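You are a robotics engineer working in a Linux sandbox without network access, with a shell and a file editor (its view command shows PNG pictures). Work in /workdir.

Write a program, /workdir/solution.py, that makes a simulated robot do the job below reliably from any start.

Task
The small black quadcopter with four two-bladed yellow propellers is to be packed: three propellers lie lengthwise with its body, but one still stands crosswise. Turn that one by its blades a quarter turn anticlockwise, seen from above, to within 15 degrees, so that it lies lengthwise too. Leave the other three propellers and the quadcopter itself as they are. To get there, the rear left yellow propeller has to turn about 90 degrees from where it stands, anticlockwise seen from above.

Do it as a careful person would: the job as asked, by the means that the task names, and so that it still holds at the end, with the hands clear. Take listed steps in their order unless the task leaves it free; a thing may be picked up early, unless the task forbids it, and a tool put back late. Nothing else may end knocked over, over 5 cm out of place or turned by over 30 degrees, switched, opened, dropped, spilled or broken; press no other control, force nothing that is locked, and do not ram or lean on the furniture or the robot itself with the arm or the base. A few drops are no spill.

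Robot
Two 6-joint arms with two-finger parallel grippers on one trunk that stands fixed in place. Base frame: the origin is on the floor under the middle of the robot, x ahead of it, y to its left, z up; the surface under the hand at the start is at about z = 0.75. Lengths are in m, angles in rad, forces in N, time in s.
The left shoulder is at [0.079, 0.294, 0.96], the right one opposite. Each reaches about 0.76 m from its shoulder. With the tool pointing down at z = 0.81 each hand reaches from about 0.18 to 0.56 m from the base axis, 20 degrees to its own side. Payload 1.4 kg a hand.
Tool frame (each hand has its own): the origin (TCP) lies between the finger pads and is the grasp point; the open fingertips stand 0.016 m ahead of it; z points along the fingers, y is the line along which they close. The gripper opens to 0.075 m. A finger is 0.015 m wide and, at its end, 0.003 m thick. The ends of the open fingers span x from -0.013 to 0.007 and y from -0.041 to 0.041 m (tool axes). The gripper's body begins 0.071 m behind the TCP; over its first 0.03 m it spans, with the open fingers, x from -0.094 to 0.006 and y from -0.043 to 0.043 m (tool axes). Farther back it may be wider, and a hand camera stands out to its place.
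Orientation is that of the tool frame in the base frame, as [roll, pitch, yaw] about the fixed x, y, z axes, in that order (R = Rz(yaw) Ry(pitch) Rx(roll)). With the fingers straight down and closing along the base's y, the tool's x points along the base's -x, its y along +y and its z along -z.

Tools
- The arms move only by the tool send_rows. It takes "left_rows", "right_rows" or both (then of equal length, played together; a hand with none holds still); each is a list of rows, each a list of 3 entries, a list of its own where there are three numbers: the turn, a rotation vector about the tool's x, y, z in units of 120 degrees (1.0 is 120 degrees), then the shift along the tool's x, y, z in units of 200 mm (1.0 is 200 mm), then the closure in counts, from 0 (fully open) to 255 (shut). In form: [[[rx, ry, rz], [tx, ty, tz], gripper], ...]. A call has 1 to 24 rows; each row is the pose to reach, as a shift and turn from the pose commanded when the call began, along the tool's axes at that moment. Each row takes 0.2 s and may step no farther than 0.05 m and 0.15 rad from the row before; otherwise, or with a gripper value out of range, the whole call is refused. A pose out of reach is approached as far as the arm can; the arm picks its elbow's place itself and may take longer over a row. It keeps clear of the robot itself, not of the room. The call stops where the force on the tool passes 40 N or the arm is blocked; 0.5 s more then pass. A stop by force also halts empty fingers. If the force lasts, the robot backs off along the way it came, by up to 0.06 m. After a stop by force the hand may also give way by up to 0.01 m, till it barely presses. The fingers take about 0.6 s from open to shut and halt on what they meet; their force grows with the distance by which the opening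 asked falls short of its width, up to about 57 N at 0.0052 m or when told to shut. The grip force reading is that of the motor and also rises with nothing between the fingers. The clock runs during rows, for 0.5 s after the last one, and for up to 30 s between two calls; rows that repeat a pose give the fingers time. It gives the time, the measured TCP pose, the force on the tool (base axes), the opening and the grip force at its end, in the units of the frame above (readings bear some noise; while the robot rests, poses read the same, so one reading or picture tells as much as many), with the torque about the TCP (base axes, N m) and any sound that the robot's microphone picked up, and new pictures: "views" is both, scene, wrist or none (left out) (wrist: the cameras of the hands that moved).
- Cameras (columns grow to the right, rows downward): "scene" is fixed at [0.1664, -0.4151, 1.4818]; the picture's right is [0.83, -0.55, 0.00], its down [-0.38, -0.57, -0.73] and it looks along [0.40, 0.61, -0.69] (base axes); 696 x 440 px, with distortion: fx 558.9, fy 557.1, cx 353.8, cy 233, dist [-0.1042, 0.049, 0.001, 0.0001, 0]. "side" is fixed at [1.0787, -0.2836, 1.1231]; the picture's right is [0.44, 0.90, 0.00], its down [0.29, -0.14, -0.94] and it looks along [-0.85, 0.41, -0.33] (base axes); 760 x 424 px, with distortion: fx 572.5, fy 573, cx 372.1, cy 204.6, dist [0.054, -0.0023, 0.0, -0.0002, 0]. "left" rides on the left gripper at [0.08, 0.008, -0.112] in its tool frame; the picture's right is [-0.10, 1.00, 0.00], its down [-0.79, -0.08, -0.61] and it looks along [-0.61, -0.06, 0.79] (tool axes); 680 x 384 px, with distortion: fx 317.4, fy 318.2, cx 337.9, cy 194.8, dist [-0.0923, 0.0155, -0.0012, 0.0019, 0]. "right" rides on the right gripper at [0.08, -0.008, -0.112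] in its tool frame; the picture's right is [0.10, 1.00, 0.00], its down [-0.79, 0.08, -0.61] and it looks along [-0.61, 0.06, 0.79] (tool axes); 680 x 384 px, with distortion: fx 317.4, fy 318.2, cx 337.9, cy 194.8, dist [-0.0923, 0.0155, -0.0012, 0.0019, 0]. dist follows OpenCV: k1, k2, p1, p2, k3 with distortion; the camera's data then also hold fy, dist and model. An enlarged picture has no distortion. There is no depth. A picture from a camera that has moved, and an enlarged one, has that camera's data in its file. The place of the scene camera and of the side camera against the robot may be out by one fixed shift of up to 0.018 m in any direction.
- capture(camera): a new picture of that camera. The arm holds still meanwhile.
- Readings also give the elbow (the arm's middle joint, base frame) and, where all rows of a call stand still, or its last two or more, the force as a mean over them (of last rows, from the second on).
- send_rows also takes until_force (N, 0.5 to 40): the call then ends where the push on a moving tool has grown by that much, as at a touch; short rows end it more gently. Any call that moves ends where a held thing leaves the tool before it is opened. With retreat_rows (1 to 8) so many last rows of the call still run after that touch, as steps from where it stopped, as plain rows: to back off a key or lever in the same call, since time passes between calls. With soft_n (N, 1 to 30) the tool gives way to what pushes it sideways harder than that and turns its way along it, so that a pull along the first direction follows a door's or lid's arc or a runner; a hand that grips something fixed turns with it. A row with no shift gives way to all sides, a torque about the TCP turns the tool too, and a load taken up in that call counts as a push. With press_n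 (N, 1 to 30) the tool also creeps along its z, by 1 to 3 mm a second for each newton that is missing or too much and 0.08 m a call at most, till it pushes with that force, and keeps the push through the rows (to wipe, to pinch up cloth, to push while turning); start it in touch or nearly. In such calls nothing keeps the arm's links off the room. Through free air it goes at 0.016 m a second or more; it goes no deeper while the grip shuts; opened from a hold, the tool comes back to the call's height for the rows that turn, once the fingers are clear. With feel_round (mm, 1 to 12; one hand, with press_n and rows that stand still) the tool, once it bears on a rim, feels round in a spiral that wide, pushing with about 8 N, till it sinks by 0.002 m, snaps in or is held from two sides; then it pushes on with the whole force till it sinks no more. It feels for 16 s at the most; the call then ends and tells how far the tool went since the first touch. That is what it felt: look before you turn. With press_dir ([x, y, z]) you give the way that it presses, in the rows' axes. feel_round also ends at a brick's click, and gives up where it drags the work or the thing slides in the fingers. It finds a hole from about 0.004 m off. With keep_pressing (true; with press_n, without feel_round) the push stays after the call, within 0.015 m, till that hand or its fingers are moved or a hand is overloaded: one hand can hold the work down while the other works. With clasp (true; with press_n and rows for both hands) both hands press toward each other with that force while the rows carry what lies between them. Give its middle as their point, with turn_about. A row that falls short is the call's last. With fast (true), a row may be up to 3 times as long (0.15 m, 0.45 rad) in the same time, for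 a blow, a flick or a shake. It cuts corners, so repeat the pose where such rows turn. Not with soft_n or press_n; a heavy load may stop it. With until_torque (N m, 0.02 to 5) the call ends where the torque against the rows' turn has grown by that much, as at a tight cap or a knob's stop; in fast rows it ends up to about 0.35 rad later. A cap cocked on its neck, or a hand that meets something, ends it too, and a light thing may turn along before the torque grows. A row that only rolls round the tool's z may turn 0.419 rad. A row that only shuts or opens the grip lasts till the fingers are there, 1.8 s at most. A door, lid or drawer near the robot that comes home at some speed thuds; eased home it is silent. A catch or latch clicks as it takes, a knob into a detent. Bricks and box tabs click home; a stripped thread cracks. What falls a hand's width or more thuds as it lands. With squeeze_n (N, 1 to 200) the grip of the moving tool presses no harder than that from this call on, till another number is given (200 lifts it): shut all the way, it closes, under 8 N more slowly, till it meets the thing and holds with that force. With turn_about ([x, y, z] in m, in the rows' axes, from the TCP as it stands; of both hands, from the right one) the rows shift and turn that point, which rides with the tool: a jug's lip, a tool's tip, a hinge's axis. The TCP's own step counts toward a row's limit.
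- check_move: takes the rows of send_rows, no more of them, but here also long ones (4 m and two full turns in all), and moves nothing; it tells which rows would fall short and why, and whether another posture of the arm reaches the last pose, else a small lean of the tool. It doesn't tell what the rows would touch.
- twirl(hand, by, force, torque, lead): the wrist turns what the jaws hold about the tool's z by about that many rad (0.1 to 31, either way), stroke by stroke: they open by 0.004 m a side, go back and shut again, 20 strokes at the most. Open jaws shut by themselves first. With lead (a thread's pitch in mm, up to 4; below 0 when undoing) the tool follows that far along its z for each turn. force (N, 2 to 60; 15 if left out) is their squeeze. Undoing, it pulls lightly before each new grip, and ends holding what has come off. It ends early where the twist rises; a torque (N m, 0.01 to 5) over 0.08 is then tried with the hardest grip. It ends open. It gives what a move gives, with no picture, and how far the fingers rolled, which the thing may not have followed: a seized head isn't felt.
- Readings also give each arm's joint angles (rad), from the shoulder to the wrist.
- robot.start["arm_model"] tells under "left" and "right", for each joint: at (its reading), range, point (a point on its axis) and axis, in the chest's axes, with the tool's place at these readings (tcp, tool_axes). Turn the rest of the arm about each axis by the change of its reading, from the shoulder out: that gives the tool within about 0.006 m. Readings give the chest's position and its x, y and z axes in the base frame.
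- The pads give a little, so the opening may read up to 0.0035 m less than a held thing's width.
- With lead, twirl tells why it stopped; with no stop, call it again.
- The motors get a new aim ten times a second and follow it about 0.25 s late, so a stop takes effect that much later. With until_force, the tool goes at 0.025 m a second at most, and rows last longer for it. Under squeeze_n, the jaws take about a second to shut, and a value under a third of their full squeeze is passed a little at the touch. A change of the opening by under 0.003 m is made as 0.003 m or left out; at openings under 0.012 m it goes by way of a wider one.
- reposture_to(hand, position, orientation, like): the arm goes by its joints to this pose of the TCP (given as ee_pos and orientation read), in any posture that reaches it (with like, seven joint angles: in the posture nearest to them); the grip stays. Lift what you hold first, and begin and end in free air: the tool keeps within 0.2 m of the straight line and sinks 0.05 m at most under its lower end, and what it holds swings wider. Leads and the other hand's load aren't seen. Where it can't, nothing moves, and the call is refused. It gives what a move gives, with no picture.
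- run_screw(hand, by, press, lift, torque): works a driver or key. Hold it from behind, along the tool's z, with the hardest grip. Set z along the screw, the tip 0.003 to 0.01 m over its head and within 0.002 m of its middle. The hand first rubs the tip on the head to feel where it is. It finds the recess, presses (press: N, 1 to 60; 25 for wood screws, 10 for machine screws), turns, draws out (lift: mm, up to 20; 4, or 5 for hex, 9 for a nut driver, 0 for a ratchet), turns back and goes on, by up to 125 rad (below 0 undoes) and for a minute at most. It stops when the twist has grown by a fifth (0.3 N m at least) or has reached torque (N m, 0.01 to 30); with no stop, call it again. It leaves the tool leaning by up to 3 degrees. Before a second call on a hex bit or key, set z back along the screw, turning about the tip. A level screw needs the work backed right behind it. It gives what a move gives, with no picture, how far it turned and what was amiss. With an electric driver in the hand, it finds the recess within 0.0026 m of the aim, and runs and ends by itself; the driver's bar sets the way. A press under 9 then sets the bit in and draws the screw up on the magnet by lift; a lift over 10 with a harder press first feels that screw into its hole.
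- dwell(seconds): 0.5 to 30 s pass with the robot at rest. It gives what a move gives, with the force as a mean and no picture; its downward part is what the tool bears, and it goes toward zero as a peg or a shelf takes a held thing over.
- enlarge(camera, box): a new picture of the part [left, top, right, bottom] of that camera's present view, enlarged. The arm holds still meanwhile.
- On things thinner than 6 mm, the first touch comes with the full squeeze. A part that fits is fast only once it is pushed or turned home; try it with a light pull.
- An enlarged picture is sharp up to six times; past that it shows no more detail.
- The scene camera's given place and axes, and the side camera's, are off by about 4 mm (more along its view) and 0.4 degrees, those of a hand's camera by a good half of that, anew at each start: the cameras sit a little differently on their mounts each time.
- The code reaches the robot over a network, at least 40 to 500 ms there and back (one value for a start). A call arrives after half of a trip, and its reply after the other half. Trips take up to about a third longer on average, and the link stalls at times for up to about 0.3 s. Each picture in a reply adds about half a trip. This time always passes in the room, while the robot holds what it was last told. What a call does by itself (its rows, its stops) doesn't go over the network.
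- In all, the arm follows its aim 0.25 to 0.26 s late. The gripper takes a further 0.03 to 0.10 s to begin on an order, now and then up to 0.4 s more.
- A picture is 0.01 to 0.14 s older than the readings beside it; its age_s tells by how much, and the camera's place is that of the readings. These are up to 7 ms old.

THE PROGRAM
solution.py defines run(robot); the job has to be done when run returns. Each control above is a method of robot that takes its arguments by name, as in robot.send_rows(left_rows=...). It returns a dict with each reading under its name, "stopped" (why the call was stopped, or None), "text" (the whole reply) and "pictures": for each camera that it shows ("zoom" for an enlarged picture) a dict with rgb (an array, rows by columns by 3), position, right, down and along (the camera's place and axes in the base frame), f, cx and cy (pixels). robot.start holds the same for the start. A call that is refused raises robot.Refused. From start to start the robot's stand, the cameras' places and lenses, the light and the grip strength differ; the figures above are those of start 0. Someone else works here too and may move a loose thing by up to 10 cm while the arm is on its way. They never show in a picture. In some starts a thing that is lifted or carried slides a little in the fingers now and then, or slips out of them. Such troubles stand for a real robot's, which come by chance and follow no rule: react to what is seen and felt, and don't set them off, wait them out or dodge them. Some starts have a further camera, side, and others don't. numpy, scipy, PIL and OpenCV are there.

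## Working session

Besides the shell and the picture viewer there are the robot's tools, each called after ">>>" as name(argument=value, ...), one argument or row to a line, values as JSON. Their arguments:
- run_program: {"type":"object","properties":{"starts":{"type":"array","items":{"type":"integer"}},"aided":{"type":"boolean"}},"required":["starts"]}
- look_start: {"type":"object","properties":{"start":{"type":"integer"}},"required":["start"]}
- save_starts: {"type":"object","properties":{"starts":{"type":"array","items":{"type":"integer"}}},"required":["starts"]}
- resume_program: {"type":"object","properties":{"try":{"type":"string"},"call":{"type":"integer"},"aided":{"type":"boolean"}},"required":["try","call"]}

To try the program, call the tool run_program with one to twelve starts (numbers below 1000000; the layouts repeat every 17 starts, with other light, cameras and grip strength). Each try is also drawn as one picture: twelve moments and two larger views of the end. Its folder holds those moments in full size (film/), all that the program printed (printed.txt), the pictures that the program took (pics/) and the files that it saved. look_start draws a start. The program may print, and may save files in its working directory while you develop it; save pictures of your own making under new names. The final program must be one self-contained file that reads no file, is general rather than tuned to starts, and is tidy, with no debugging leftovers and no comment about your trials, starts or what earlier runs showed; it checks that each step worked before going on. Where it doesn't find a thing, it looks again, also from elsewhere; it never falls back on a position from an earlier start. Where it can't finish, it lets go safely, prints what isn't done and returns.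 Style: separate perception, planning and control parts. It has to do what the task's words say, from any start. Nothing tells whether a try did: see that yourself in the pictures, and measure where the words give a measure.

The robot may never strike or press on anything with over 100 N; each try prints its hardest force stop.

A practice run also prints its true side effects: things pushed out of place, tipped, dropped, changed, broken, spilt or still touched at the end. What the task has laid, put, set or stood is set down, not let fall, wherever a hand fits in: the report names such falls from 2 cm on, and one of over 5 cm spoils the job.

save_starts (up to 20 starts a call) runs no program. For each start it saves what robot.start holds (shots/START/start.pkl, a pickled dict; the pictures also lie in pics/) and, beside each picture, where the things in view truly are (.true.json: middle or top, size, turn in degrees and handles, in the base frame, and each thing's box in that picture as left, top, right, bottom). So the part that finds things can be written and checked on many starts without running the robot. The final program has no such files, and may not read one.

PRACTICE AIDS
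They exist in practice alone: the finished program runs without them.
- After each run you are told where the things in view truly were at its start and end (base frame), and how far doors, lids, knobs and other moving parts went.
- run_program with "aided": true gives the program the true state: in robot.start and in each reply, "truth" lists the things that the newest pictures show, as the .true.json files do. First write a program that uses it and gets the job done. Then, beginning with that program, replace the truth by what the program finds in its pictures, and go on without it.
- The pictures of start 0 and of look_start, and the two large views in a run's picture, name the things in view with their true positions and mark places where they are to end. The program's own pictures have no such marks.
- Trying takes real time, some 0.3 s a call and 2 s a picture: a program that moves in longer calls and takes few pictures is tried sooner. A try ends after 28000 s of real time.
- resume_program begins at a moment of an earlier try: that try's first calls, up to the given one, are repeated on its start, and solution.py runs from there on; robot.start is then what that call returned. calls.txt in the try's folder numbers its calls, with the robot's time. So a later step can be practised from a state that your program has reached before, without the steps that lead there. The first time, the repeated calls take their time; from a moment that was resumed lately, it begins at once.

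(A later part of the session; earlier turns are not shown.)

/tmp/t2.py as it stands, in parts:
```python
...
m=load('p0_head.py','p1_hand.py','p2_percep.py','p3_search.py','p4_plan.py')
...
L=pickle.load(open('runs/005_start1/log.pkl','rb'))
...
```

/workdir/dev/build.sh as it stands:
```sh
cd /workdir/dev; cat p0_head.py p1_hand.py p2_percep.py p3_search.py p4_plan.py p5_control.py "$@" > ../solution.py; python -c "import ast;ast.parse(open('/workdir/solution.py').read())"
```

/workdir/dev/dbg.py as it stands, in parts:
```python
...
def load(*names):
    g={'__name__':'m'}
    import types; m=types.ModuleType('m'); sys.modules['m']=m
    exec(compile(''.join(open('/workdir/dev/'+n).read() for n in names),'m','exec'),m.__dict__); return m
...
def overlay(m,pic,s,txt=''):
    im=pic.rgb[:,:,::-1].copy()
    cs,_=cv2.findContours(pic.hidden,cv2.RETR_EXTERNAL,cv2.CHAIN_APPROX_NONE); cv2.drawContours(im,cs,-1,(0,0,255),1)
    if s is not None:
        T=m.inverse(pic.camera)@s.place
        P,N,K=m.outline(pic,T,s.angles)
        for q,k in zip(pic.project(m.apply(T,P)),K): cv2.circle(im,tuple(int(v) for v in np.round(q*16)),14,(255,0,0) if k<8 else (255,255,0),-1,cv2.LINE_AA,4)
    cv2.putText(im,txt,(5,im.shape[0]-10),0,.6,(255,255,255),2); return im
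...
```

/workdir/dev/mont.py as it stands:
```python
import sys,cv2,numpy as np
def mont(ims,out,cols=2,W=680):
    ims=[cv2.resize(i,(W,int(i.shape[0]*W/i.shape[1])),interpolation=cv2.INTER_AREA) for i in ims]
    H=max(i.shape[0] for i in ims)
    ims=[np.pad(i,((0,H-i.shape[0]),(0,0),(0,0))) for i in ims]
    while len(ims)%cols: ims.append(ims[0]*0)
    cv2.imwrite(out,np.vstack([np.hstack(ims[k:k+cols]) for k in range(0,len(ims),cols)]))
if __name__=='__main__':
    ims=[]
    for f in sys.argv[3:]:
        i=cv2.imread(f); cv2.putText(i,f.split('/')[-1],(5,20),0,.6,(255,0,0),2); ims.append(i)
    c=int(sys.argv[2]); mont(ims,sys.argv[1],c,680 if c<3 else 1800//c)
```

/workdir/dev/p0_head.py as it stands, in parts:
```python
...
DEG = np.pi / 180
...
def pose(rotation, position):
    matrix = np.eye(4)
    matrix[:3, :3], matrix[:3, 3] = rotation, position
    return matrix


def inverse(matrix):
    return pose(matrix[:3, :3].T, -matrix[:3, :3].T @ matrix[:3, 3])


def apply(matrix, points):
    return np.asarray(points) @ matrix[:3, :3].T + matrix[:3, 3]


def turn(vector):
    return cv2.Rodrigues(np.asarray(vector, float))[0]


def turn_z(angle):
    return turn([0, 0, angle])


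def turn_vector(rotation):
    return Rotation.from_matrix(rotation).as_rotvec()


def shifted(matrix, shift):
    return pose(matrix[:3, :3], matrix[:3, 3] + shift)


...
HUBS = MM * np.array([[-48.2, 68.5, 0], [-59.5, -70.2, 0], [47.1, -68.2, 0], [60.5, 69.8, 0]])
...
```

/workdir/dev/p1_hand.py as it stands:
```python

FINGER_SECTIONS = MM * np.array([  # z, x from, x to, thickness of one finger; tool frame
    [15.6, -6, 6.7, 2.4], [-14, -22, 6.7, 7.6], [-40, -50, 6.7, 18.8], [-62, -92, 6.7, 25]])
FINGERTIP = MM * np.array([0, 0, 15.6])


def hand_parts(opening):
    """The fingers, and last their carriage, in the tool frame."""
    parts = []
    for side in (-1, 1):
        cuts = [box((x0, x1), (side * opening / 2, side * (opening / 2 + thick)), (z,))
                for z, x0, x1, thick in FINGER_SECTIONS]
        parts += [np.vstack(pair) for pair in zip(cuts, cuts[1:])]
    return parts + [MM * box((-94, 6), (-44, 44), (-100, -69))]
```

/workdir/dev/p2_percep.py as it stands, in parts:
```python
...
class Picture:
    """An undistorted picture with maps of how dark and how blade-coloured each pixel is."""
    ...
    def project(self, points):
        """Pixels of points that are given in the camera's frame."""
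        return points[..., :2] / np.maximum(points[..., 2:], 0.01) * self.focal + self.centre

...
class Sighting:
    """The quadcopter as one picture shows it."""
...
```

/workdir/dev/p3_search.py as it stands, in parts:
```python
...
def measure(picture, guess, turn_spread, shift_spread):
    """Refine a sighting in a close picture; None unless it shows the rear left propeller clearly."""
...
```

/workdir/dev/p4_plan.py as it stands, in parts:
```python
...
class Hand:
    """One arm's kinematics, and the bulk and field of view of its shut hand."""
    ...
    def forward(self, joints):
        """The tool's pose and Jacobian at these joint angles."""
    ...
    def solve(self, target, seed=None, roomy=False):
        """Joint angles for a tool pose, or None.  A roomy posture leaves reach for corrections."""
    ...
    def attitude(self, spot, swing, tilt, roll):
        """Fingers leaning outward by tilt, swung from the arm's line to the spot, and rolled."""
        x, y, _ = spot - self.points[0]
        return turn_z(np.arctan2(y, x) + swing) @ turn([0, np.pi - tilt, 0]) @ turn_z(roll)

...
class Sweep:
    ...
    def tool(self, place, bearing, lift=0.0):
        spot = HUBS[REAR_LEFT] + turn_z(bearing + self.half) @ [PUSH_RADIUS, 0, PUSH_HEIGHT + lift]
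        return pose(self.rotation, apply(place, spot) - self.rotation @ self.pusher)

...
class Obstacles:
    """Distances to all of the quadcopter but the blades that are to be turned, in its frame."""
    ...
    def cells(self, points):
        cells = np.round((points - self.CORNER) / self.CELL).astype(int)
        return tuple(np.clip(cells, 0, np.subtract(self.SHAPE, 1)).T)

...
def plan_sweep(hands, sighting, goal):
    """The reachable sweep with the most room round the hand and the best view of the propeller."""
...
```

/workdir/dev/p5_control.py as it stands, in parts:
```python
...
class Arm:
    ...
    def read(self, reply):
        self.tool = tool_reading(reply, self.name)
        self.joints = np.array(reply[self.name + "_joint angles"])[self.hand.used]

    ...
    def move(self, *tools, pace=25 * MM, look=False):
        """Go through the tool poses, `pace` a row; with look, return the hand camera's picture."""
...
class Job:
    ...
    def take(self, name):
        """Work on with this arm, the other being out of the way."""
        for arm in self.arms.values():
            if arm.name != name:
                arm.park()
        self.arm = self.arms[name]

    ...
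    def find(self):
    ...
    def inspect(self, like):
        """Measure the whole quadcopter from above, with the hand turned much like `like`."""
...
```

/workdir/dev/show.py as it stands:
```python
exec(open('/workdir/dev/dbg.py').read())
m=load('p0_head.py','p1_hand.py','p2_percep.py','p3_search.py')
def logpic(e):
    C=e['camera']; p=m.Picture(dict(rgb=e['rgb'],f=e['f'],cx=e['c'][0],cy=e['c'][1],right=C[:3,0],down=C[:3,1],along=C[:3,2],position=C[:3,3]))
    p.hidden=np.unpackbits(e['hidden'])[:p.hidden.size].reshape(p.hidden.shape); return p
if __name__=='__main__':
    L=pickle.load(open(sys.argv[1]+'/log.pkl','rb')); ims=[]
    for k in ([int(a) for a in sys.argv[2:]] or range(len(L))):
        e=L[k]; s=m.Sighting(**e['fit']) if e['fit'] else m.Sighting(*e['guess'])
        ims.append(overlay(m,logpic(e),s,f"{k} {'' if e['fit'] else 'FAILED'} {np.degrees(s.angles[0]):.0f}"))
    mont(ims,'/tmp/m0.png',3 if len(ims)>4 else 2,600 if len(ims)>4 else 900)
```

View /tmp/m0.png

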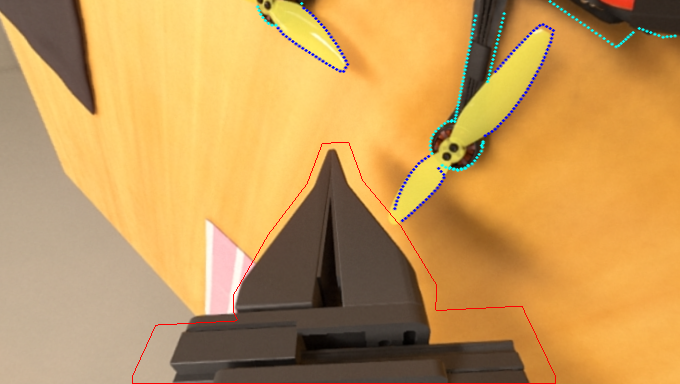

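```bash
cd /workdir; cat >> /tmp/t2.py <<'EOF'
print('---')
h=m.Hand(st,'left')
sw=m.plan_sweep([h],m.Sighting(**L[0]['fit']),np.radians(181))
for k,lift in ((0,.065),(1,.028),(2,.012)):
    T=sw.tool(L[k]['fit']['place'],np.radians(54),lift); print('target',T[:3,3]*1000,h.solve(T)*1000)
X=m.inverse(s.place)@tool
O=m.Obstacles(s.angles); B=m.apply(X,h.bulk); d=O.distances[O.cells(B)]; k=d.argsort()[:3]; print(d[k]*1000,h.bulk[k]*1000,B[k]*1000)
print('camera',m.apply(X,h.camera[:3,3])*1000,'axes',X[:3,:3].T*100)
for nm,p in (('antenna',[-.097,.002,.06]),('plug',[-.061,0,.06]),('strap',[0,0,.053]),('hub',m.HUBS[0]+[0,0,.025]),('blade tip',m.HUBS[0]+[0,.051,.022])): print(nm,m.apply(m.inverse(X),p)*1000)
EOF
python /tmp/t2.py | sed -n '/---/,$p'; ls runs/005_start1/film; cat runs/005_start1/pics/007_left.json
```

```text
---
target [656.3  49.9 823.6] [ 314.9 1268.5  583.3  786.8 1511.3 1724.8]
target [661.6  52.  794.4] [ 308.4 1340.8  554.   744.1 1508.2 1719.1]
target [668.2  50.9 782.7] [ 306.7 1475.1  327.2  836.7 1507.4 1717.7]
[33.6 33.6 33.6] [[ 6.7 -0.  15.6]
 [ 6.7  0.  15.6]
 [ 6.7  0.  15.6]] [[-10.3  96.   37.4]
 [-10.3  96.   37.4]
 [-10.3  96.   37.4]]
camera [-47.   -2.2 140.6] axes [[ 50.1 -86.3   6.5]
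 [-68.3 -44.  -58.3]
 [ 53.2  24.7 -81. ]]
antenna [ 45.9  87.4 -72.1]
plug [ 65.6  63.7 -53.5]
strap [ 95.7  26.1 -15.4]
hub [10.7 45.2 -1.3]
blade tip [-33.6  24.5  13.7]
00_0s.png
01_0s.png
02_7s.png
03_7s.png
04_7s.png
05_7s.png
06_16s.png
07_16s.png
08_16s.png
09_16s.png
10_20s.png
11_20s.png
{"position": [0.5915, -0.0036, 0.8743], "right": [-0.8604, 0.2225, -0.4585], "down": [-0.0264, 0.879, 0.4761], "along": [0.509, 0.4217, -0.7504], "f": 317.4, "cx": 337.9, "cy": 194.8, "fy": 318.2, "dist": [-0.0923, 0.0155, -0.0012, 0.0019, 0], "model": "radial", "age_s": 0.039}
```

```bash
cd /workdir; P=runs/005_start1; python dev/mont.py /tmp/m0.png 2 $P/film/09_16s.png $P/film/11_20s.png $P/pics/006_left.png $P/pics/007_left.png $P/pics/004_left.png $P/pics/003_left.png; for k in 3 4 6 7; do cut -c1-170 $P/pics/00${k}_left.json; echo; done; cat $P/printed.txt | tail -4
```

```text
{"position": [0.4836, -0.0798, 0.9914], "right": [-0.5968, 0.2652, -0.7574], "down": [-0.0362, 0.934, 0.3555], "along": [0.8016, 0.2395, -0.5477], "f": 317.4, "cx": 337.9

{"position": [0.5856, -0.0061, 0.9272], "right": [-0.8459, 0.2142, -0.4885], "down": [-0.0525, 0.8779, 0.4759], "along": [0.5308, 0.4283, -0.7314], "f": 317.4, "cx": 337.

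{"position": [0.5893, -0.0, 0.9036], "right": [-0.8473, 0.2115, -0.4873], "down": [-0.049, 0.8822, 0.4682], "along": [0.5289, 0.4205, -0.7371], "f": 317.4, "cx": 337.9, "

{"position": [0.5915, -0.0036, 0.8743], "right": [-0.8604, 0.2225, -0.4585], "down": [-0.0264, 0.879, 0.4761], "along": [0.509, 0.4217, -0.7504], "f": 317.4, "cx": 337.9,

M none
Starting over: the propeller is not where it was expected
The rear left propeller is not known to lie lengthwise: a pose is out of the arm's reach
The hand could not be parked: a pose is out of the arm's reach
```

View /tmp/m0.png

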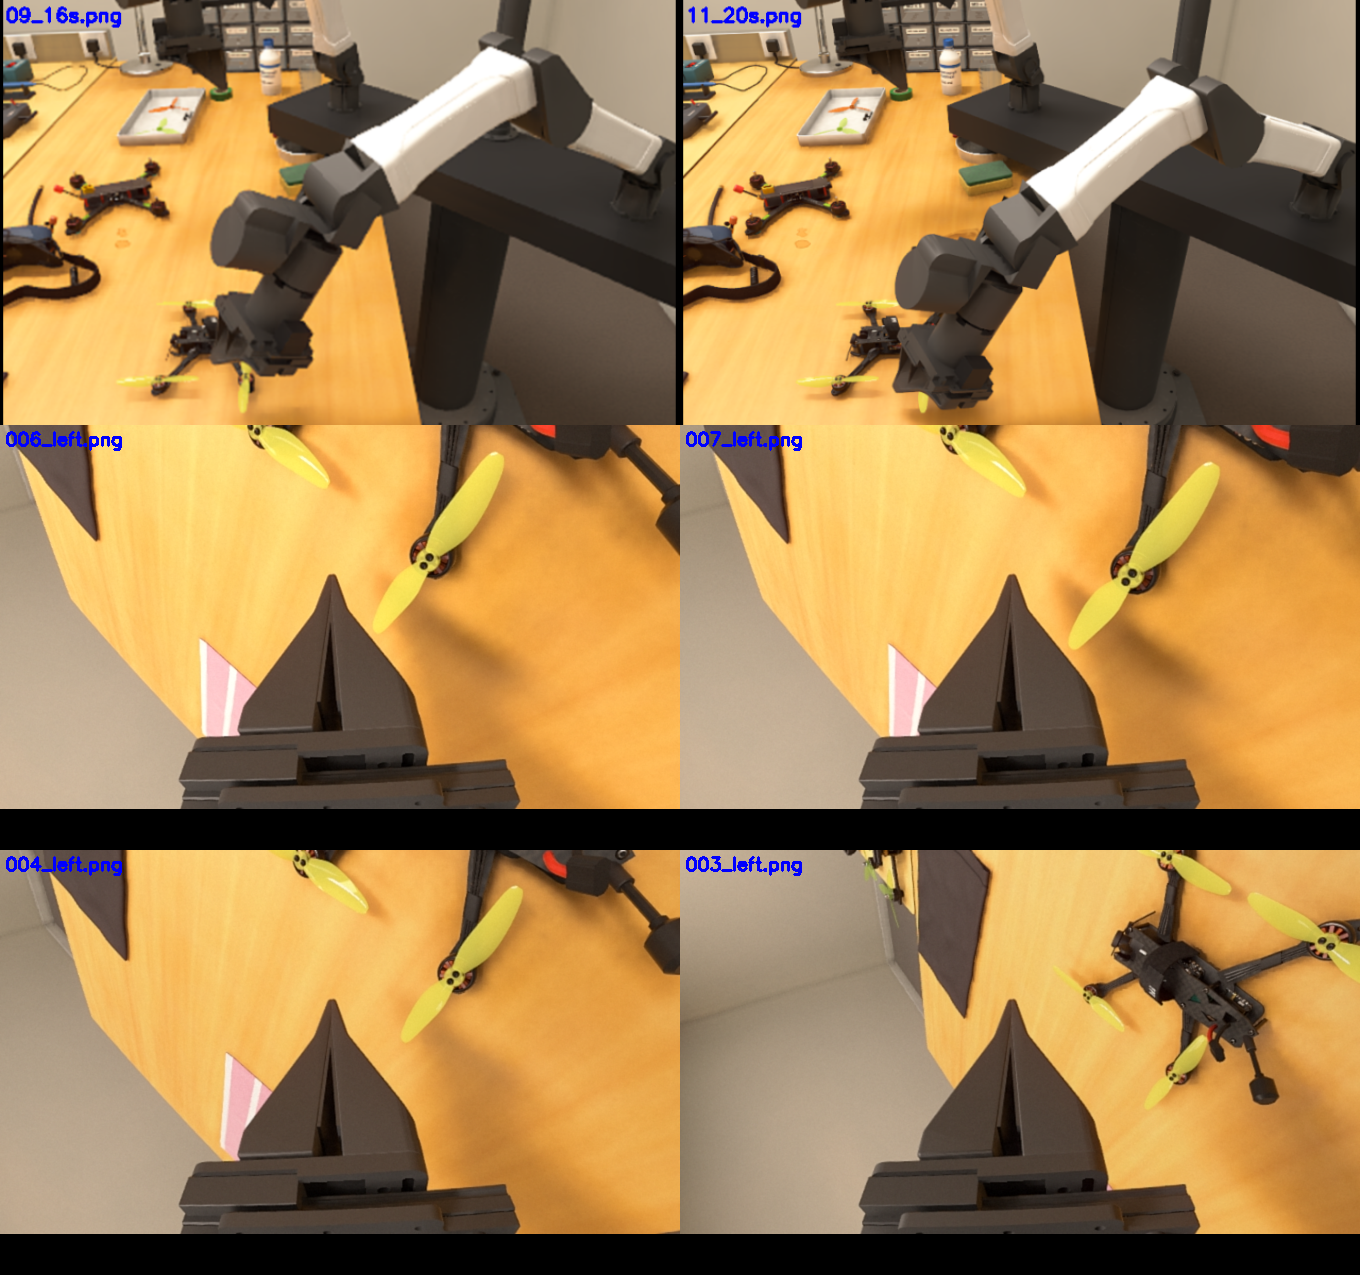

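```bash
cd /workdir; cat > solution.py <<'EOF'
def run(robot):
    print(robot.start['text'][:1500])
    r=robot.dwell(seconds=2); print(r['text'][:900])
    robot.capture(camera='side'); robot.capture(camera='scene'); robot.capture(camera='left'); robot.capture(camera='right')
EOF
```

```text
(no output)
```

>>> resume_program(
  try="005_start1",
  call=5,
)

```text
start 1: the program ran to its end; ended at 23 s after 5 calls; force stops 0; side effects: small prop is still touched; picture: runs/006_start1/film.png
truly, at the start (base frame, m): rear left yellow propeller middle [0.623, 0.043, 0.767], turned to 0.0 degrees (shut 0.0, open 360.0); sponge middle [0.219, -0.262, 0.766]; rear right yellow propeller middle [0.516, -0.048, 0.767], turned to 31.0 degrees (shut 0.0, open 360.0); front right yellow propeller middle [0.593, -0.122, 0.767], turned to 357.0 degrees (shut 0.0, open 360.0); front right bare motor middle [0.479, -0.386, 0.771], turned to -0.0 degrees (shut 0.0, open 360.0); small quadcopter middle [0.597, -0.03, 0.78], turned 135.0 degrees; cleaning dish middle [0.113, -0.368, 0.763], turned 135.0 degrees
truly, at the end (base frame, m): rear left yellow propeller middle [0.623, 0.043, 0.767], turned to -0.0 degrees (shut 0.0, open 360.0); small quadcopter middle [0.597, -0.03, 0.78], turned 135.0 degrees; front left yellow propeller middle [0.7, -0.034, 0.767], turned to 335.0 degrees (shut 0.0, open 360.0); rear right yellow propeller middle [0.516, -0.048, 0.767], turned to 31.0 degrees (shut 0.0, open 360.0); front right yellow propeller middle [0.593, -0.122, 0.767], turned to 357.0 degrees (shut 0.0, open 360.0); front right bare motor middle [0.479, -0.386, 0.771], turned to -0.0 degrees (shut 0.0, open 360.0); sponge middle [0.219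, -0.262, 0.766]; front left bare motor middle [0.404, -0.534, 0.771], turned to 0.0 degrees (shut 0.0, open 360.0); fourth head strap link middle [0.691, -0.286, 0.762], turned to -0.0 degrees (shut -60.0, open 60.0); third head strap link middle [0.658, -0.289, 0.762], turned to -0.0 degrees (shut -60.0, open 60.0); bare quadcopter middle [0.515, -0.497, 0.78], turned 153.0 degrees; cleaning dish middle [0.113, -0.368, 0.763], turned 135.0 degrees; fifth head strap link middle [0.721, -0.306, 0.762], turned to -0.0 degrees (shut -60.0, open 60.0); second head strap link middle [0.646, -0.319, 0.762], turned to -0.0 degrees (shut -60.0, open 60.0); rear right bare motor middle [0.613, -0.454, 0.771], turned to -0.0 degrees (shut 0.0, open 360.0); spiral cable wrap middle [0.677, -0.325, 0.756], turned 67.0 degrees
truly, parts that move: rear left yellow propeller turns from 0 (shut) to 360 (open) degrees: 0 at the start, -0.1 to 0 on the way, -0 at the end; rear right yellow propeller turns from 0 (shut) to 360 (open) degrees: 31 at the start, 31 to 31 on the way, 31 at the end; front right yellow propeller turns from 0 (shut) to 360 (open) degrees: 357 at the start, 357 to 357 on the way, 357 at the end; front right bare motor turns from 0 (shut) to 360 (open) degrees: -0 at the start, -0 to -0 on the way, -0 at the end; front left bare motor turns from 0 (shut) to 360 (open) degrees: 0 at the start, 0 to 0 on the way, 0 at the end; second head strap link turns from -60 (shut) to 60 (open) degrees: -0 at the start, -0 to -0 on the way, -0 at the end; rear right bare motor turns from 0 (shut) to 360 (open) degrees: -0 at the start, -0 to -0 on the way, -0 at the end; third head strap link turns from -60 (shut) to 60 (open) degrees: -0 at the start, -0 to -0 on the way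, -0 at the end
time_s: 19.8
left_ee_pos: [0.6619, 0.0496, 0.7689]
left_orientation: [-2.674, -0.129, -1.78]
left_wrist_force: [8.7, -2.1, -3.3]
left_mean force: [0.35, -0.31, 0.28]
left_moment: [0.05, 0.09, 0.0]
left_opening: 0.0
left_gripper_force: 43.0
left_joint angles: [0.311, 1.468, 0.0, 0.386, 0.808, 1.503, 1.719]
left_elbow: [0.3291, 0.2139, 0.9871]
right_ee_pos: [0.3617, -0.3005, 0.9987]
right_orientation: [3.135, 0.004, 2.54]
right_wrist_force: [0.4, 0.3, 0.9]
right_mean force: [0.45, 0.15, 0.43]
right_moment: [-0.01, 0.01, 0.07]
right_opening: 0.0
right_gripper_force: 42.9
right_joint angles: [-0.077, 0.253, 0.0, 1.466, 1.417, 1.566, 0.525]
right_elbow: [0.146, -0.3069, 1.216]
left joints allow a turn about the tool's z of: [0.0, -0.175]
chest position: [0.0001, 0.0001, 0.9601]
chest axes: [[1.0, 0.0, 0.0], [0.0, 1.0, 0.0], [0.0, 0.0, 1.0]]
time_s: 22.5
left_ee_pos: [0.6624, 0.0498, 0.7692]
left_orientation: [-2.67, -0.13, -1.78]
left_wrist_force: [6.1, -1.1, -0.4]
left_mean force: [6.3, -2.1, -0.88]
left_moment: [0.03, 0.1, -0.02]
left_opening: 0.0
left_gripper_force: 43.1
left_joint angles: [0.309, 1.468, 0.0, 0.387, 0.805, 1.503, 1.719]
left_elbow: [0.3291, 0.2139, 0.9871]
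right_ee_pos: [0.3617, -0.3005, 0.9987]
right_orientation: [3.135, 0.003, 2.537]
right_wrist_force: [-0.4, 0.4, 0.0]
right_mean force: [0.42, -0.01, 0.23]
right_moment: [-0.01, 0.03, 0.05]
right_opening: 0.0
right_gripper_force: 43.0
right_joint angles: [-0.077, 0.253, 0.0, 1.466, 1.417, 1.566, 0.525]
right_elbow: [0.146, -0.3069, 1.216]
chest position: [0.0001, 0.0001, 0.9601]
chest axes: [[1.0, 0.0, 0.0], [0.0, 1.0, 0.0], [0.0, 0.0, 1.0]]
```

```bash
cd /workdir; P=runs/006_start1; ls $P/pics; python dev/mont.py /tmp/m0.png 2 $(ls $P/pics/*.png | tail -4)
```

```text
007_left.json
007_left.png
010_side.json
010_side.png
011_scene.json
011_scene.png
012_left.json
012_left.png
013_right.json
013_right.png
```

View /tmp/m0.png

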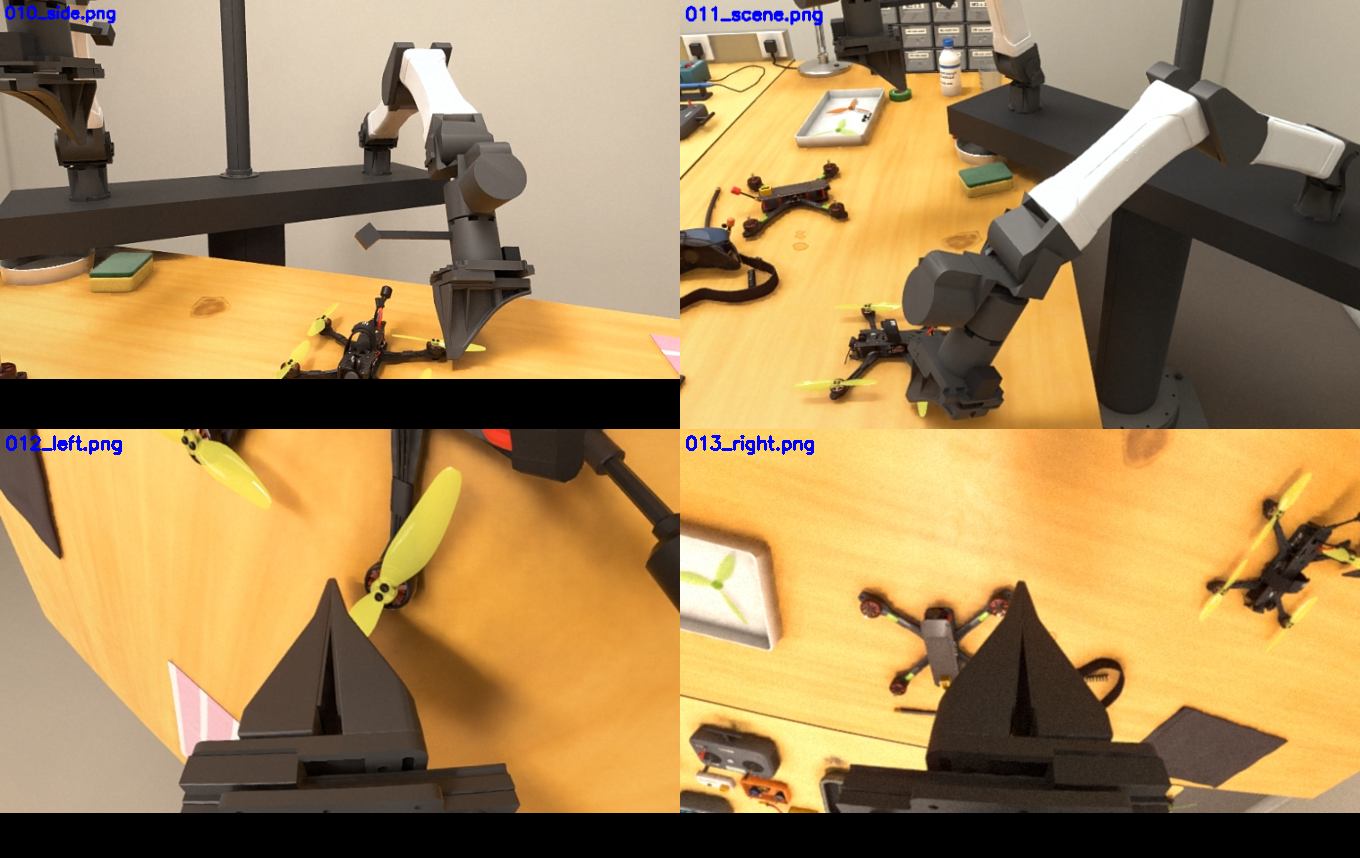

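```bash
cd /workdir; cat > /tmp/t3.py <<'EOF'
exec(open('/workdir/dev/show.py').read().split("if __name__")[0])
m=load('p0_head.py','p1_hand.py','p2_percep.py','p3_search.py','p4_plan.py')
st=pickle.load(open('shots/1/start.pkl','rb')); h=m.Hand(st,'left')
L=pickle.load(open('runs/005_start1/log.pkl','rb'))
Dt=m.pose(m.turn_z(-np.pi/4),[.6078,-.0405,.75])
def filepic(f):
    j=json.load(open(f+'.json')); j['rgb']=cv2.imread(f+'.png')[:,:,::-1].copy(); p=m.Picture(j); tool=p.camera@m.inverse(h.camera); return m.Picture(j,tool),tool,j
p,tool,j=filepic('runs/006_start1/pics/012_left')
s=m.measure(p,m.Sighting(*L[3]['guess']),.01,.01); true=Dt@m.inverse(s.place)@tool
print('read',tool[:3,3]*1000,'true',true[:3,3]*1000,'rot',np.degrees(m.turn_vector(true[:3,:3]@tool[:3,:3].T)),'tip-hub',(m.apply(m.inverse(s.place)@tool,m.FINGERTIP)-m.HUBS[0])*1000,s.angles*57.3,j['age_s'])
mont([overlay(m,p,s),cv2.imread('runs/006_start1/pics/007_left.png')],'/tmp/m0.png',2,800)
for q in np.arange(0,1.01,.1):
    J=np.array([.3,1.4,q,.8,1.5,1.7]); w=h.forward(J)
    link=np.eye(4)
    for a,pt,c in list(zip(h.axes,h.points,J-h.home))[:3]: R=m.turn(a*c); link=link@m.pose(R,pt-R@pt)
    print(round(q,1),round(1000*np.linalg.norm(m.apply(link,h.points[3])-h.points[1]),1),end='; ')
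EOF
python /tmp/t3.py; cat runs/006_start1/pics/007_left.json
```

```text
read [662.8  50.1 769.4] true [646.3  51.5 772.4] rot [ 3.  -5.7 -1.9] tip-hub [17.9 27.3  9.2] [94.2 -0.5 -1.1 -0.3] 0.052
0.0 512.9; 0.1 515.4; 0.2 516.5; 0.3 516.4; 0.4 515.0; 0.5 512.3; 0.6 508.3; 0.7 503.1; 0.8 496.6; 0.9 488.8; 1.0 479.9; {"position": [0.5917, -0.0035, 0.8742], "right": [-0.8604, 0.2221, -0.4587], "down": [-0.0268, 0.8791, 0.476], "along": [0.509, 0.4218, -0.7504], "f": 317.4, "cx": 337.9, "cy": 194.8, "fy": 318.2, "dist": [-0.0923, 0.0155, -0.0012, 0.0019, 0], "model": "radial", "age_s": 0.039}
```

View /tmp/m0.png

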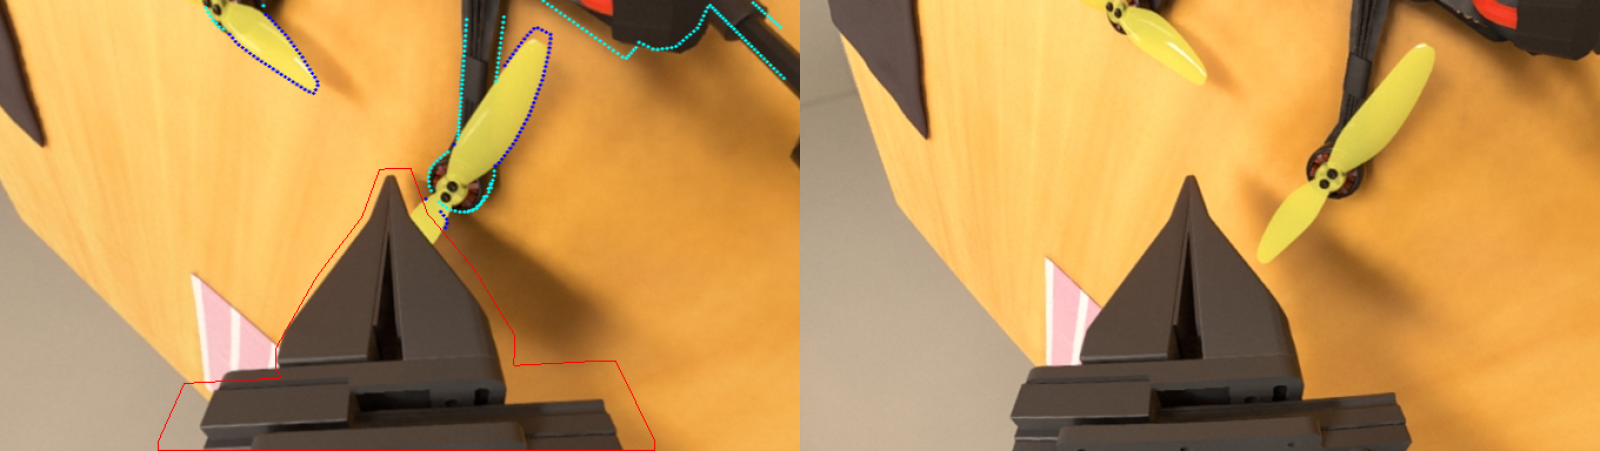

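```bash
cd /workdir; cat >> /tmp/t3.py <<'EOF'
def skeleton(J):
    link=np.eye(4); P=[]
    for a,pt,c in zip(h.axes,h.points,J-h.home):
        P.append(m.apply(link,pt)); R=m.turn(a*c); link=link@m.pose(R,pt-R@pt)
    T=link@h.tool; return np.array(P+[T[:3,3]])
qr=np.array([0.309,1.468,0.387,0.805,1.503,1.719]); qt=h.solve(true,qr+[0,-.2,.4,-.2,0,0]); print('\n',qt*1000,(qt-qr)*1000)
ims=[]
for f in ('010_side','011_scene'):
    j=json.load(open(f'runs/006_start1/pics/{f}.json')); j['rgb']=cv2.imread(f'runs/006_start1/pics/{f}.png')[:,:,::-1].copy(); p=m.Picture(j); im=p.rgb[:,:,::-1].copy()
    for q,c in ((qr,(0,0,255)),(qt,(0,255,0))):
        px=p.project(m.apply(m.inverse(p.camera),skeleton(q))).astype(np.int32); cv2.polylines(im,[px],False,c,1)
        for a in px: cv2.circle(im,tuple(int(v) for v in a),3,c,-1)
    cv2.circle(im,tuple(int(v) for v in p.project(m.apply(m.inverse(p.camera)@Dt,m.HUBS[0]+[0,0,.02]))),3,(255,0,0),-1)
    ims.append(im)
mont(ims,'/tmp/m0.png',2,900)
EOF
python /tmp/t3.py | tail -1
```

```text
 [ 331.4 1195.7  952.   432.8 1567.2 1668.7] [  22.4 -272.3  565.  -372.2   64.2  -50.3]
```

View /tmp/m0.png

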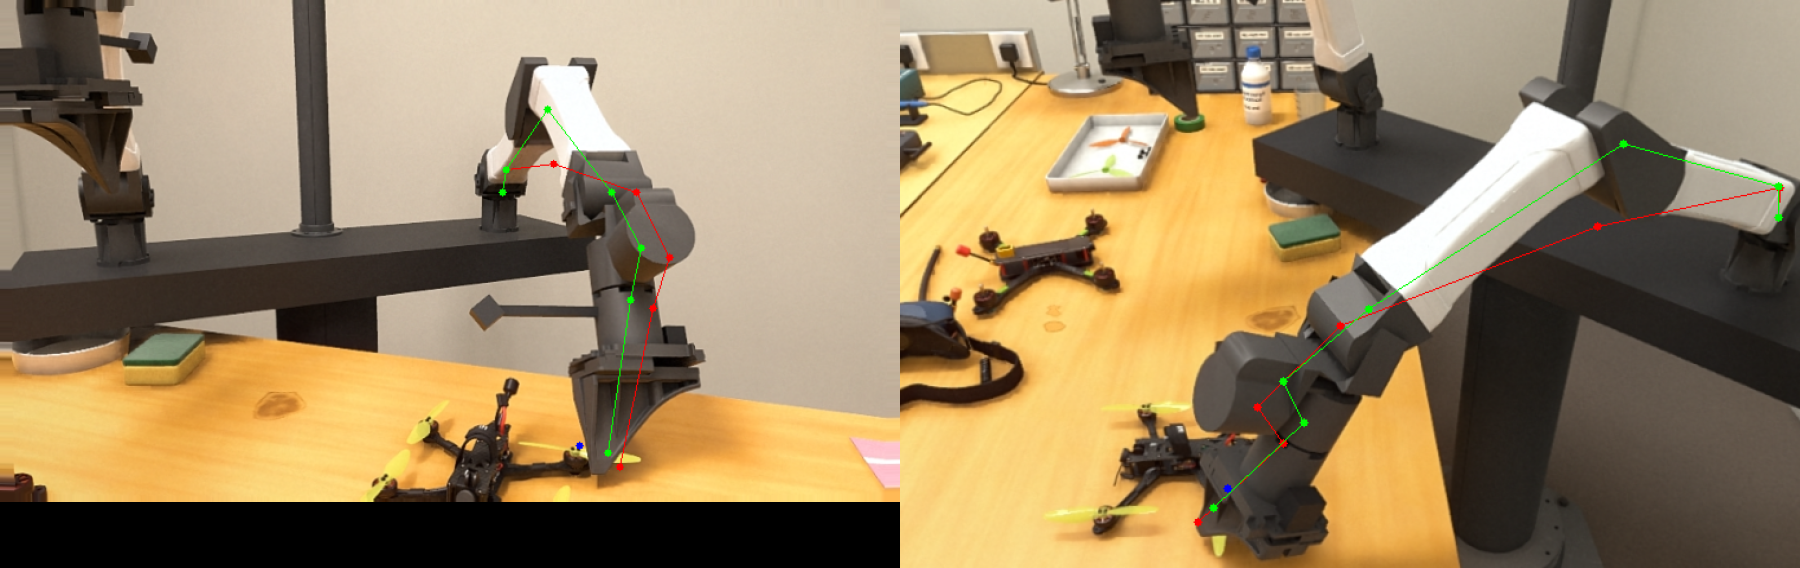

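```bash
cd /workdir; cat > dev/exp5.py <<'EOF'


import pickle
def run(robot):
    job=Job(robot); job.find(); job.take('left'); job.inspect(None); arm=job.arm; h=arm.hand; s=job.sighting; log=[]
    hub=apply(s.place,HUBS[0]); R=h.attitude(hub,0,48*DEG,-100*DEG); out=hub-h.points[0]; out[2]=0; out/=np.linalg.norm(out)
    def at(d): return pose(R,hub+out*d+[0,0,.10]+np.cross([0,0,1],out)*-.01)
    arm.move(at(-.04)); aim=arm.aim; base=aim@inverse(at(-.04))
    for d in (-.03,-.01,.005,.02,.03,.04,.05,.06):
        T=base@at(d); rows=[]
        for k in (.25,.5,.75,1,1,1):
            D=inverse(aim)@shifted(aim,(T[:3,3]-aim[:3,3])*k); rows.append([[0,0,0],(D[:3,3]/.2).tolist(),255])
        r=robot.send_rows(left_rows=rows,views='wrist'); aim=T
        r2=robot.dwell(seconds=.5); c=robot.capture(camera='left')
        log.append((d,T,r,r2,c['pictures']['left']))
        if 'out of reach' in r['text']: break
    pickle.dump((s.place,s.angles,h.camera,log),open('log.pkl','wb'))
EOF
sh dev/build.sh exp5.py
```

```text
(no output)
```

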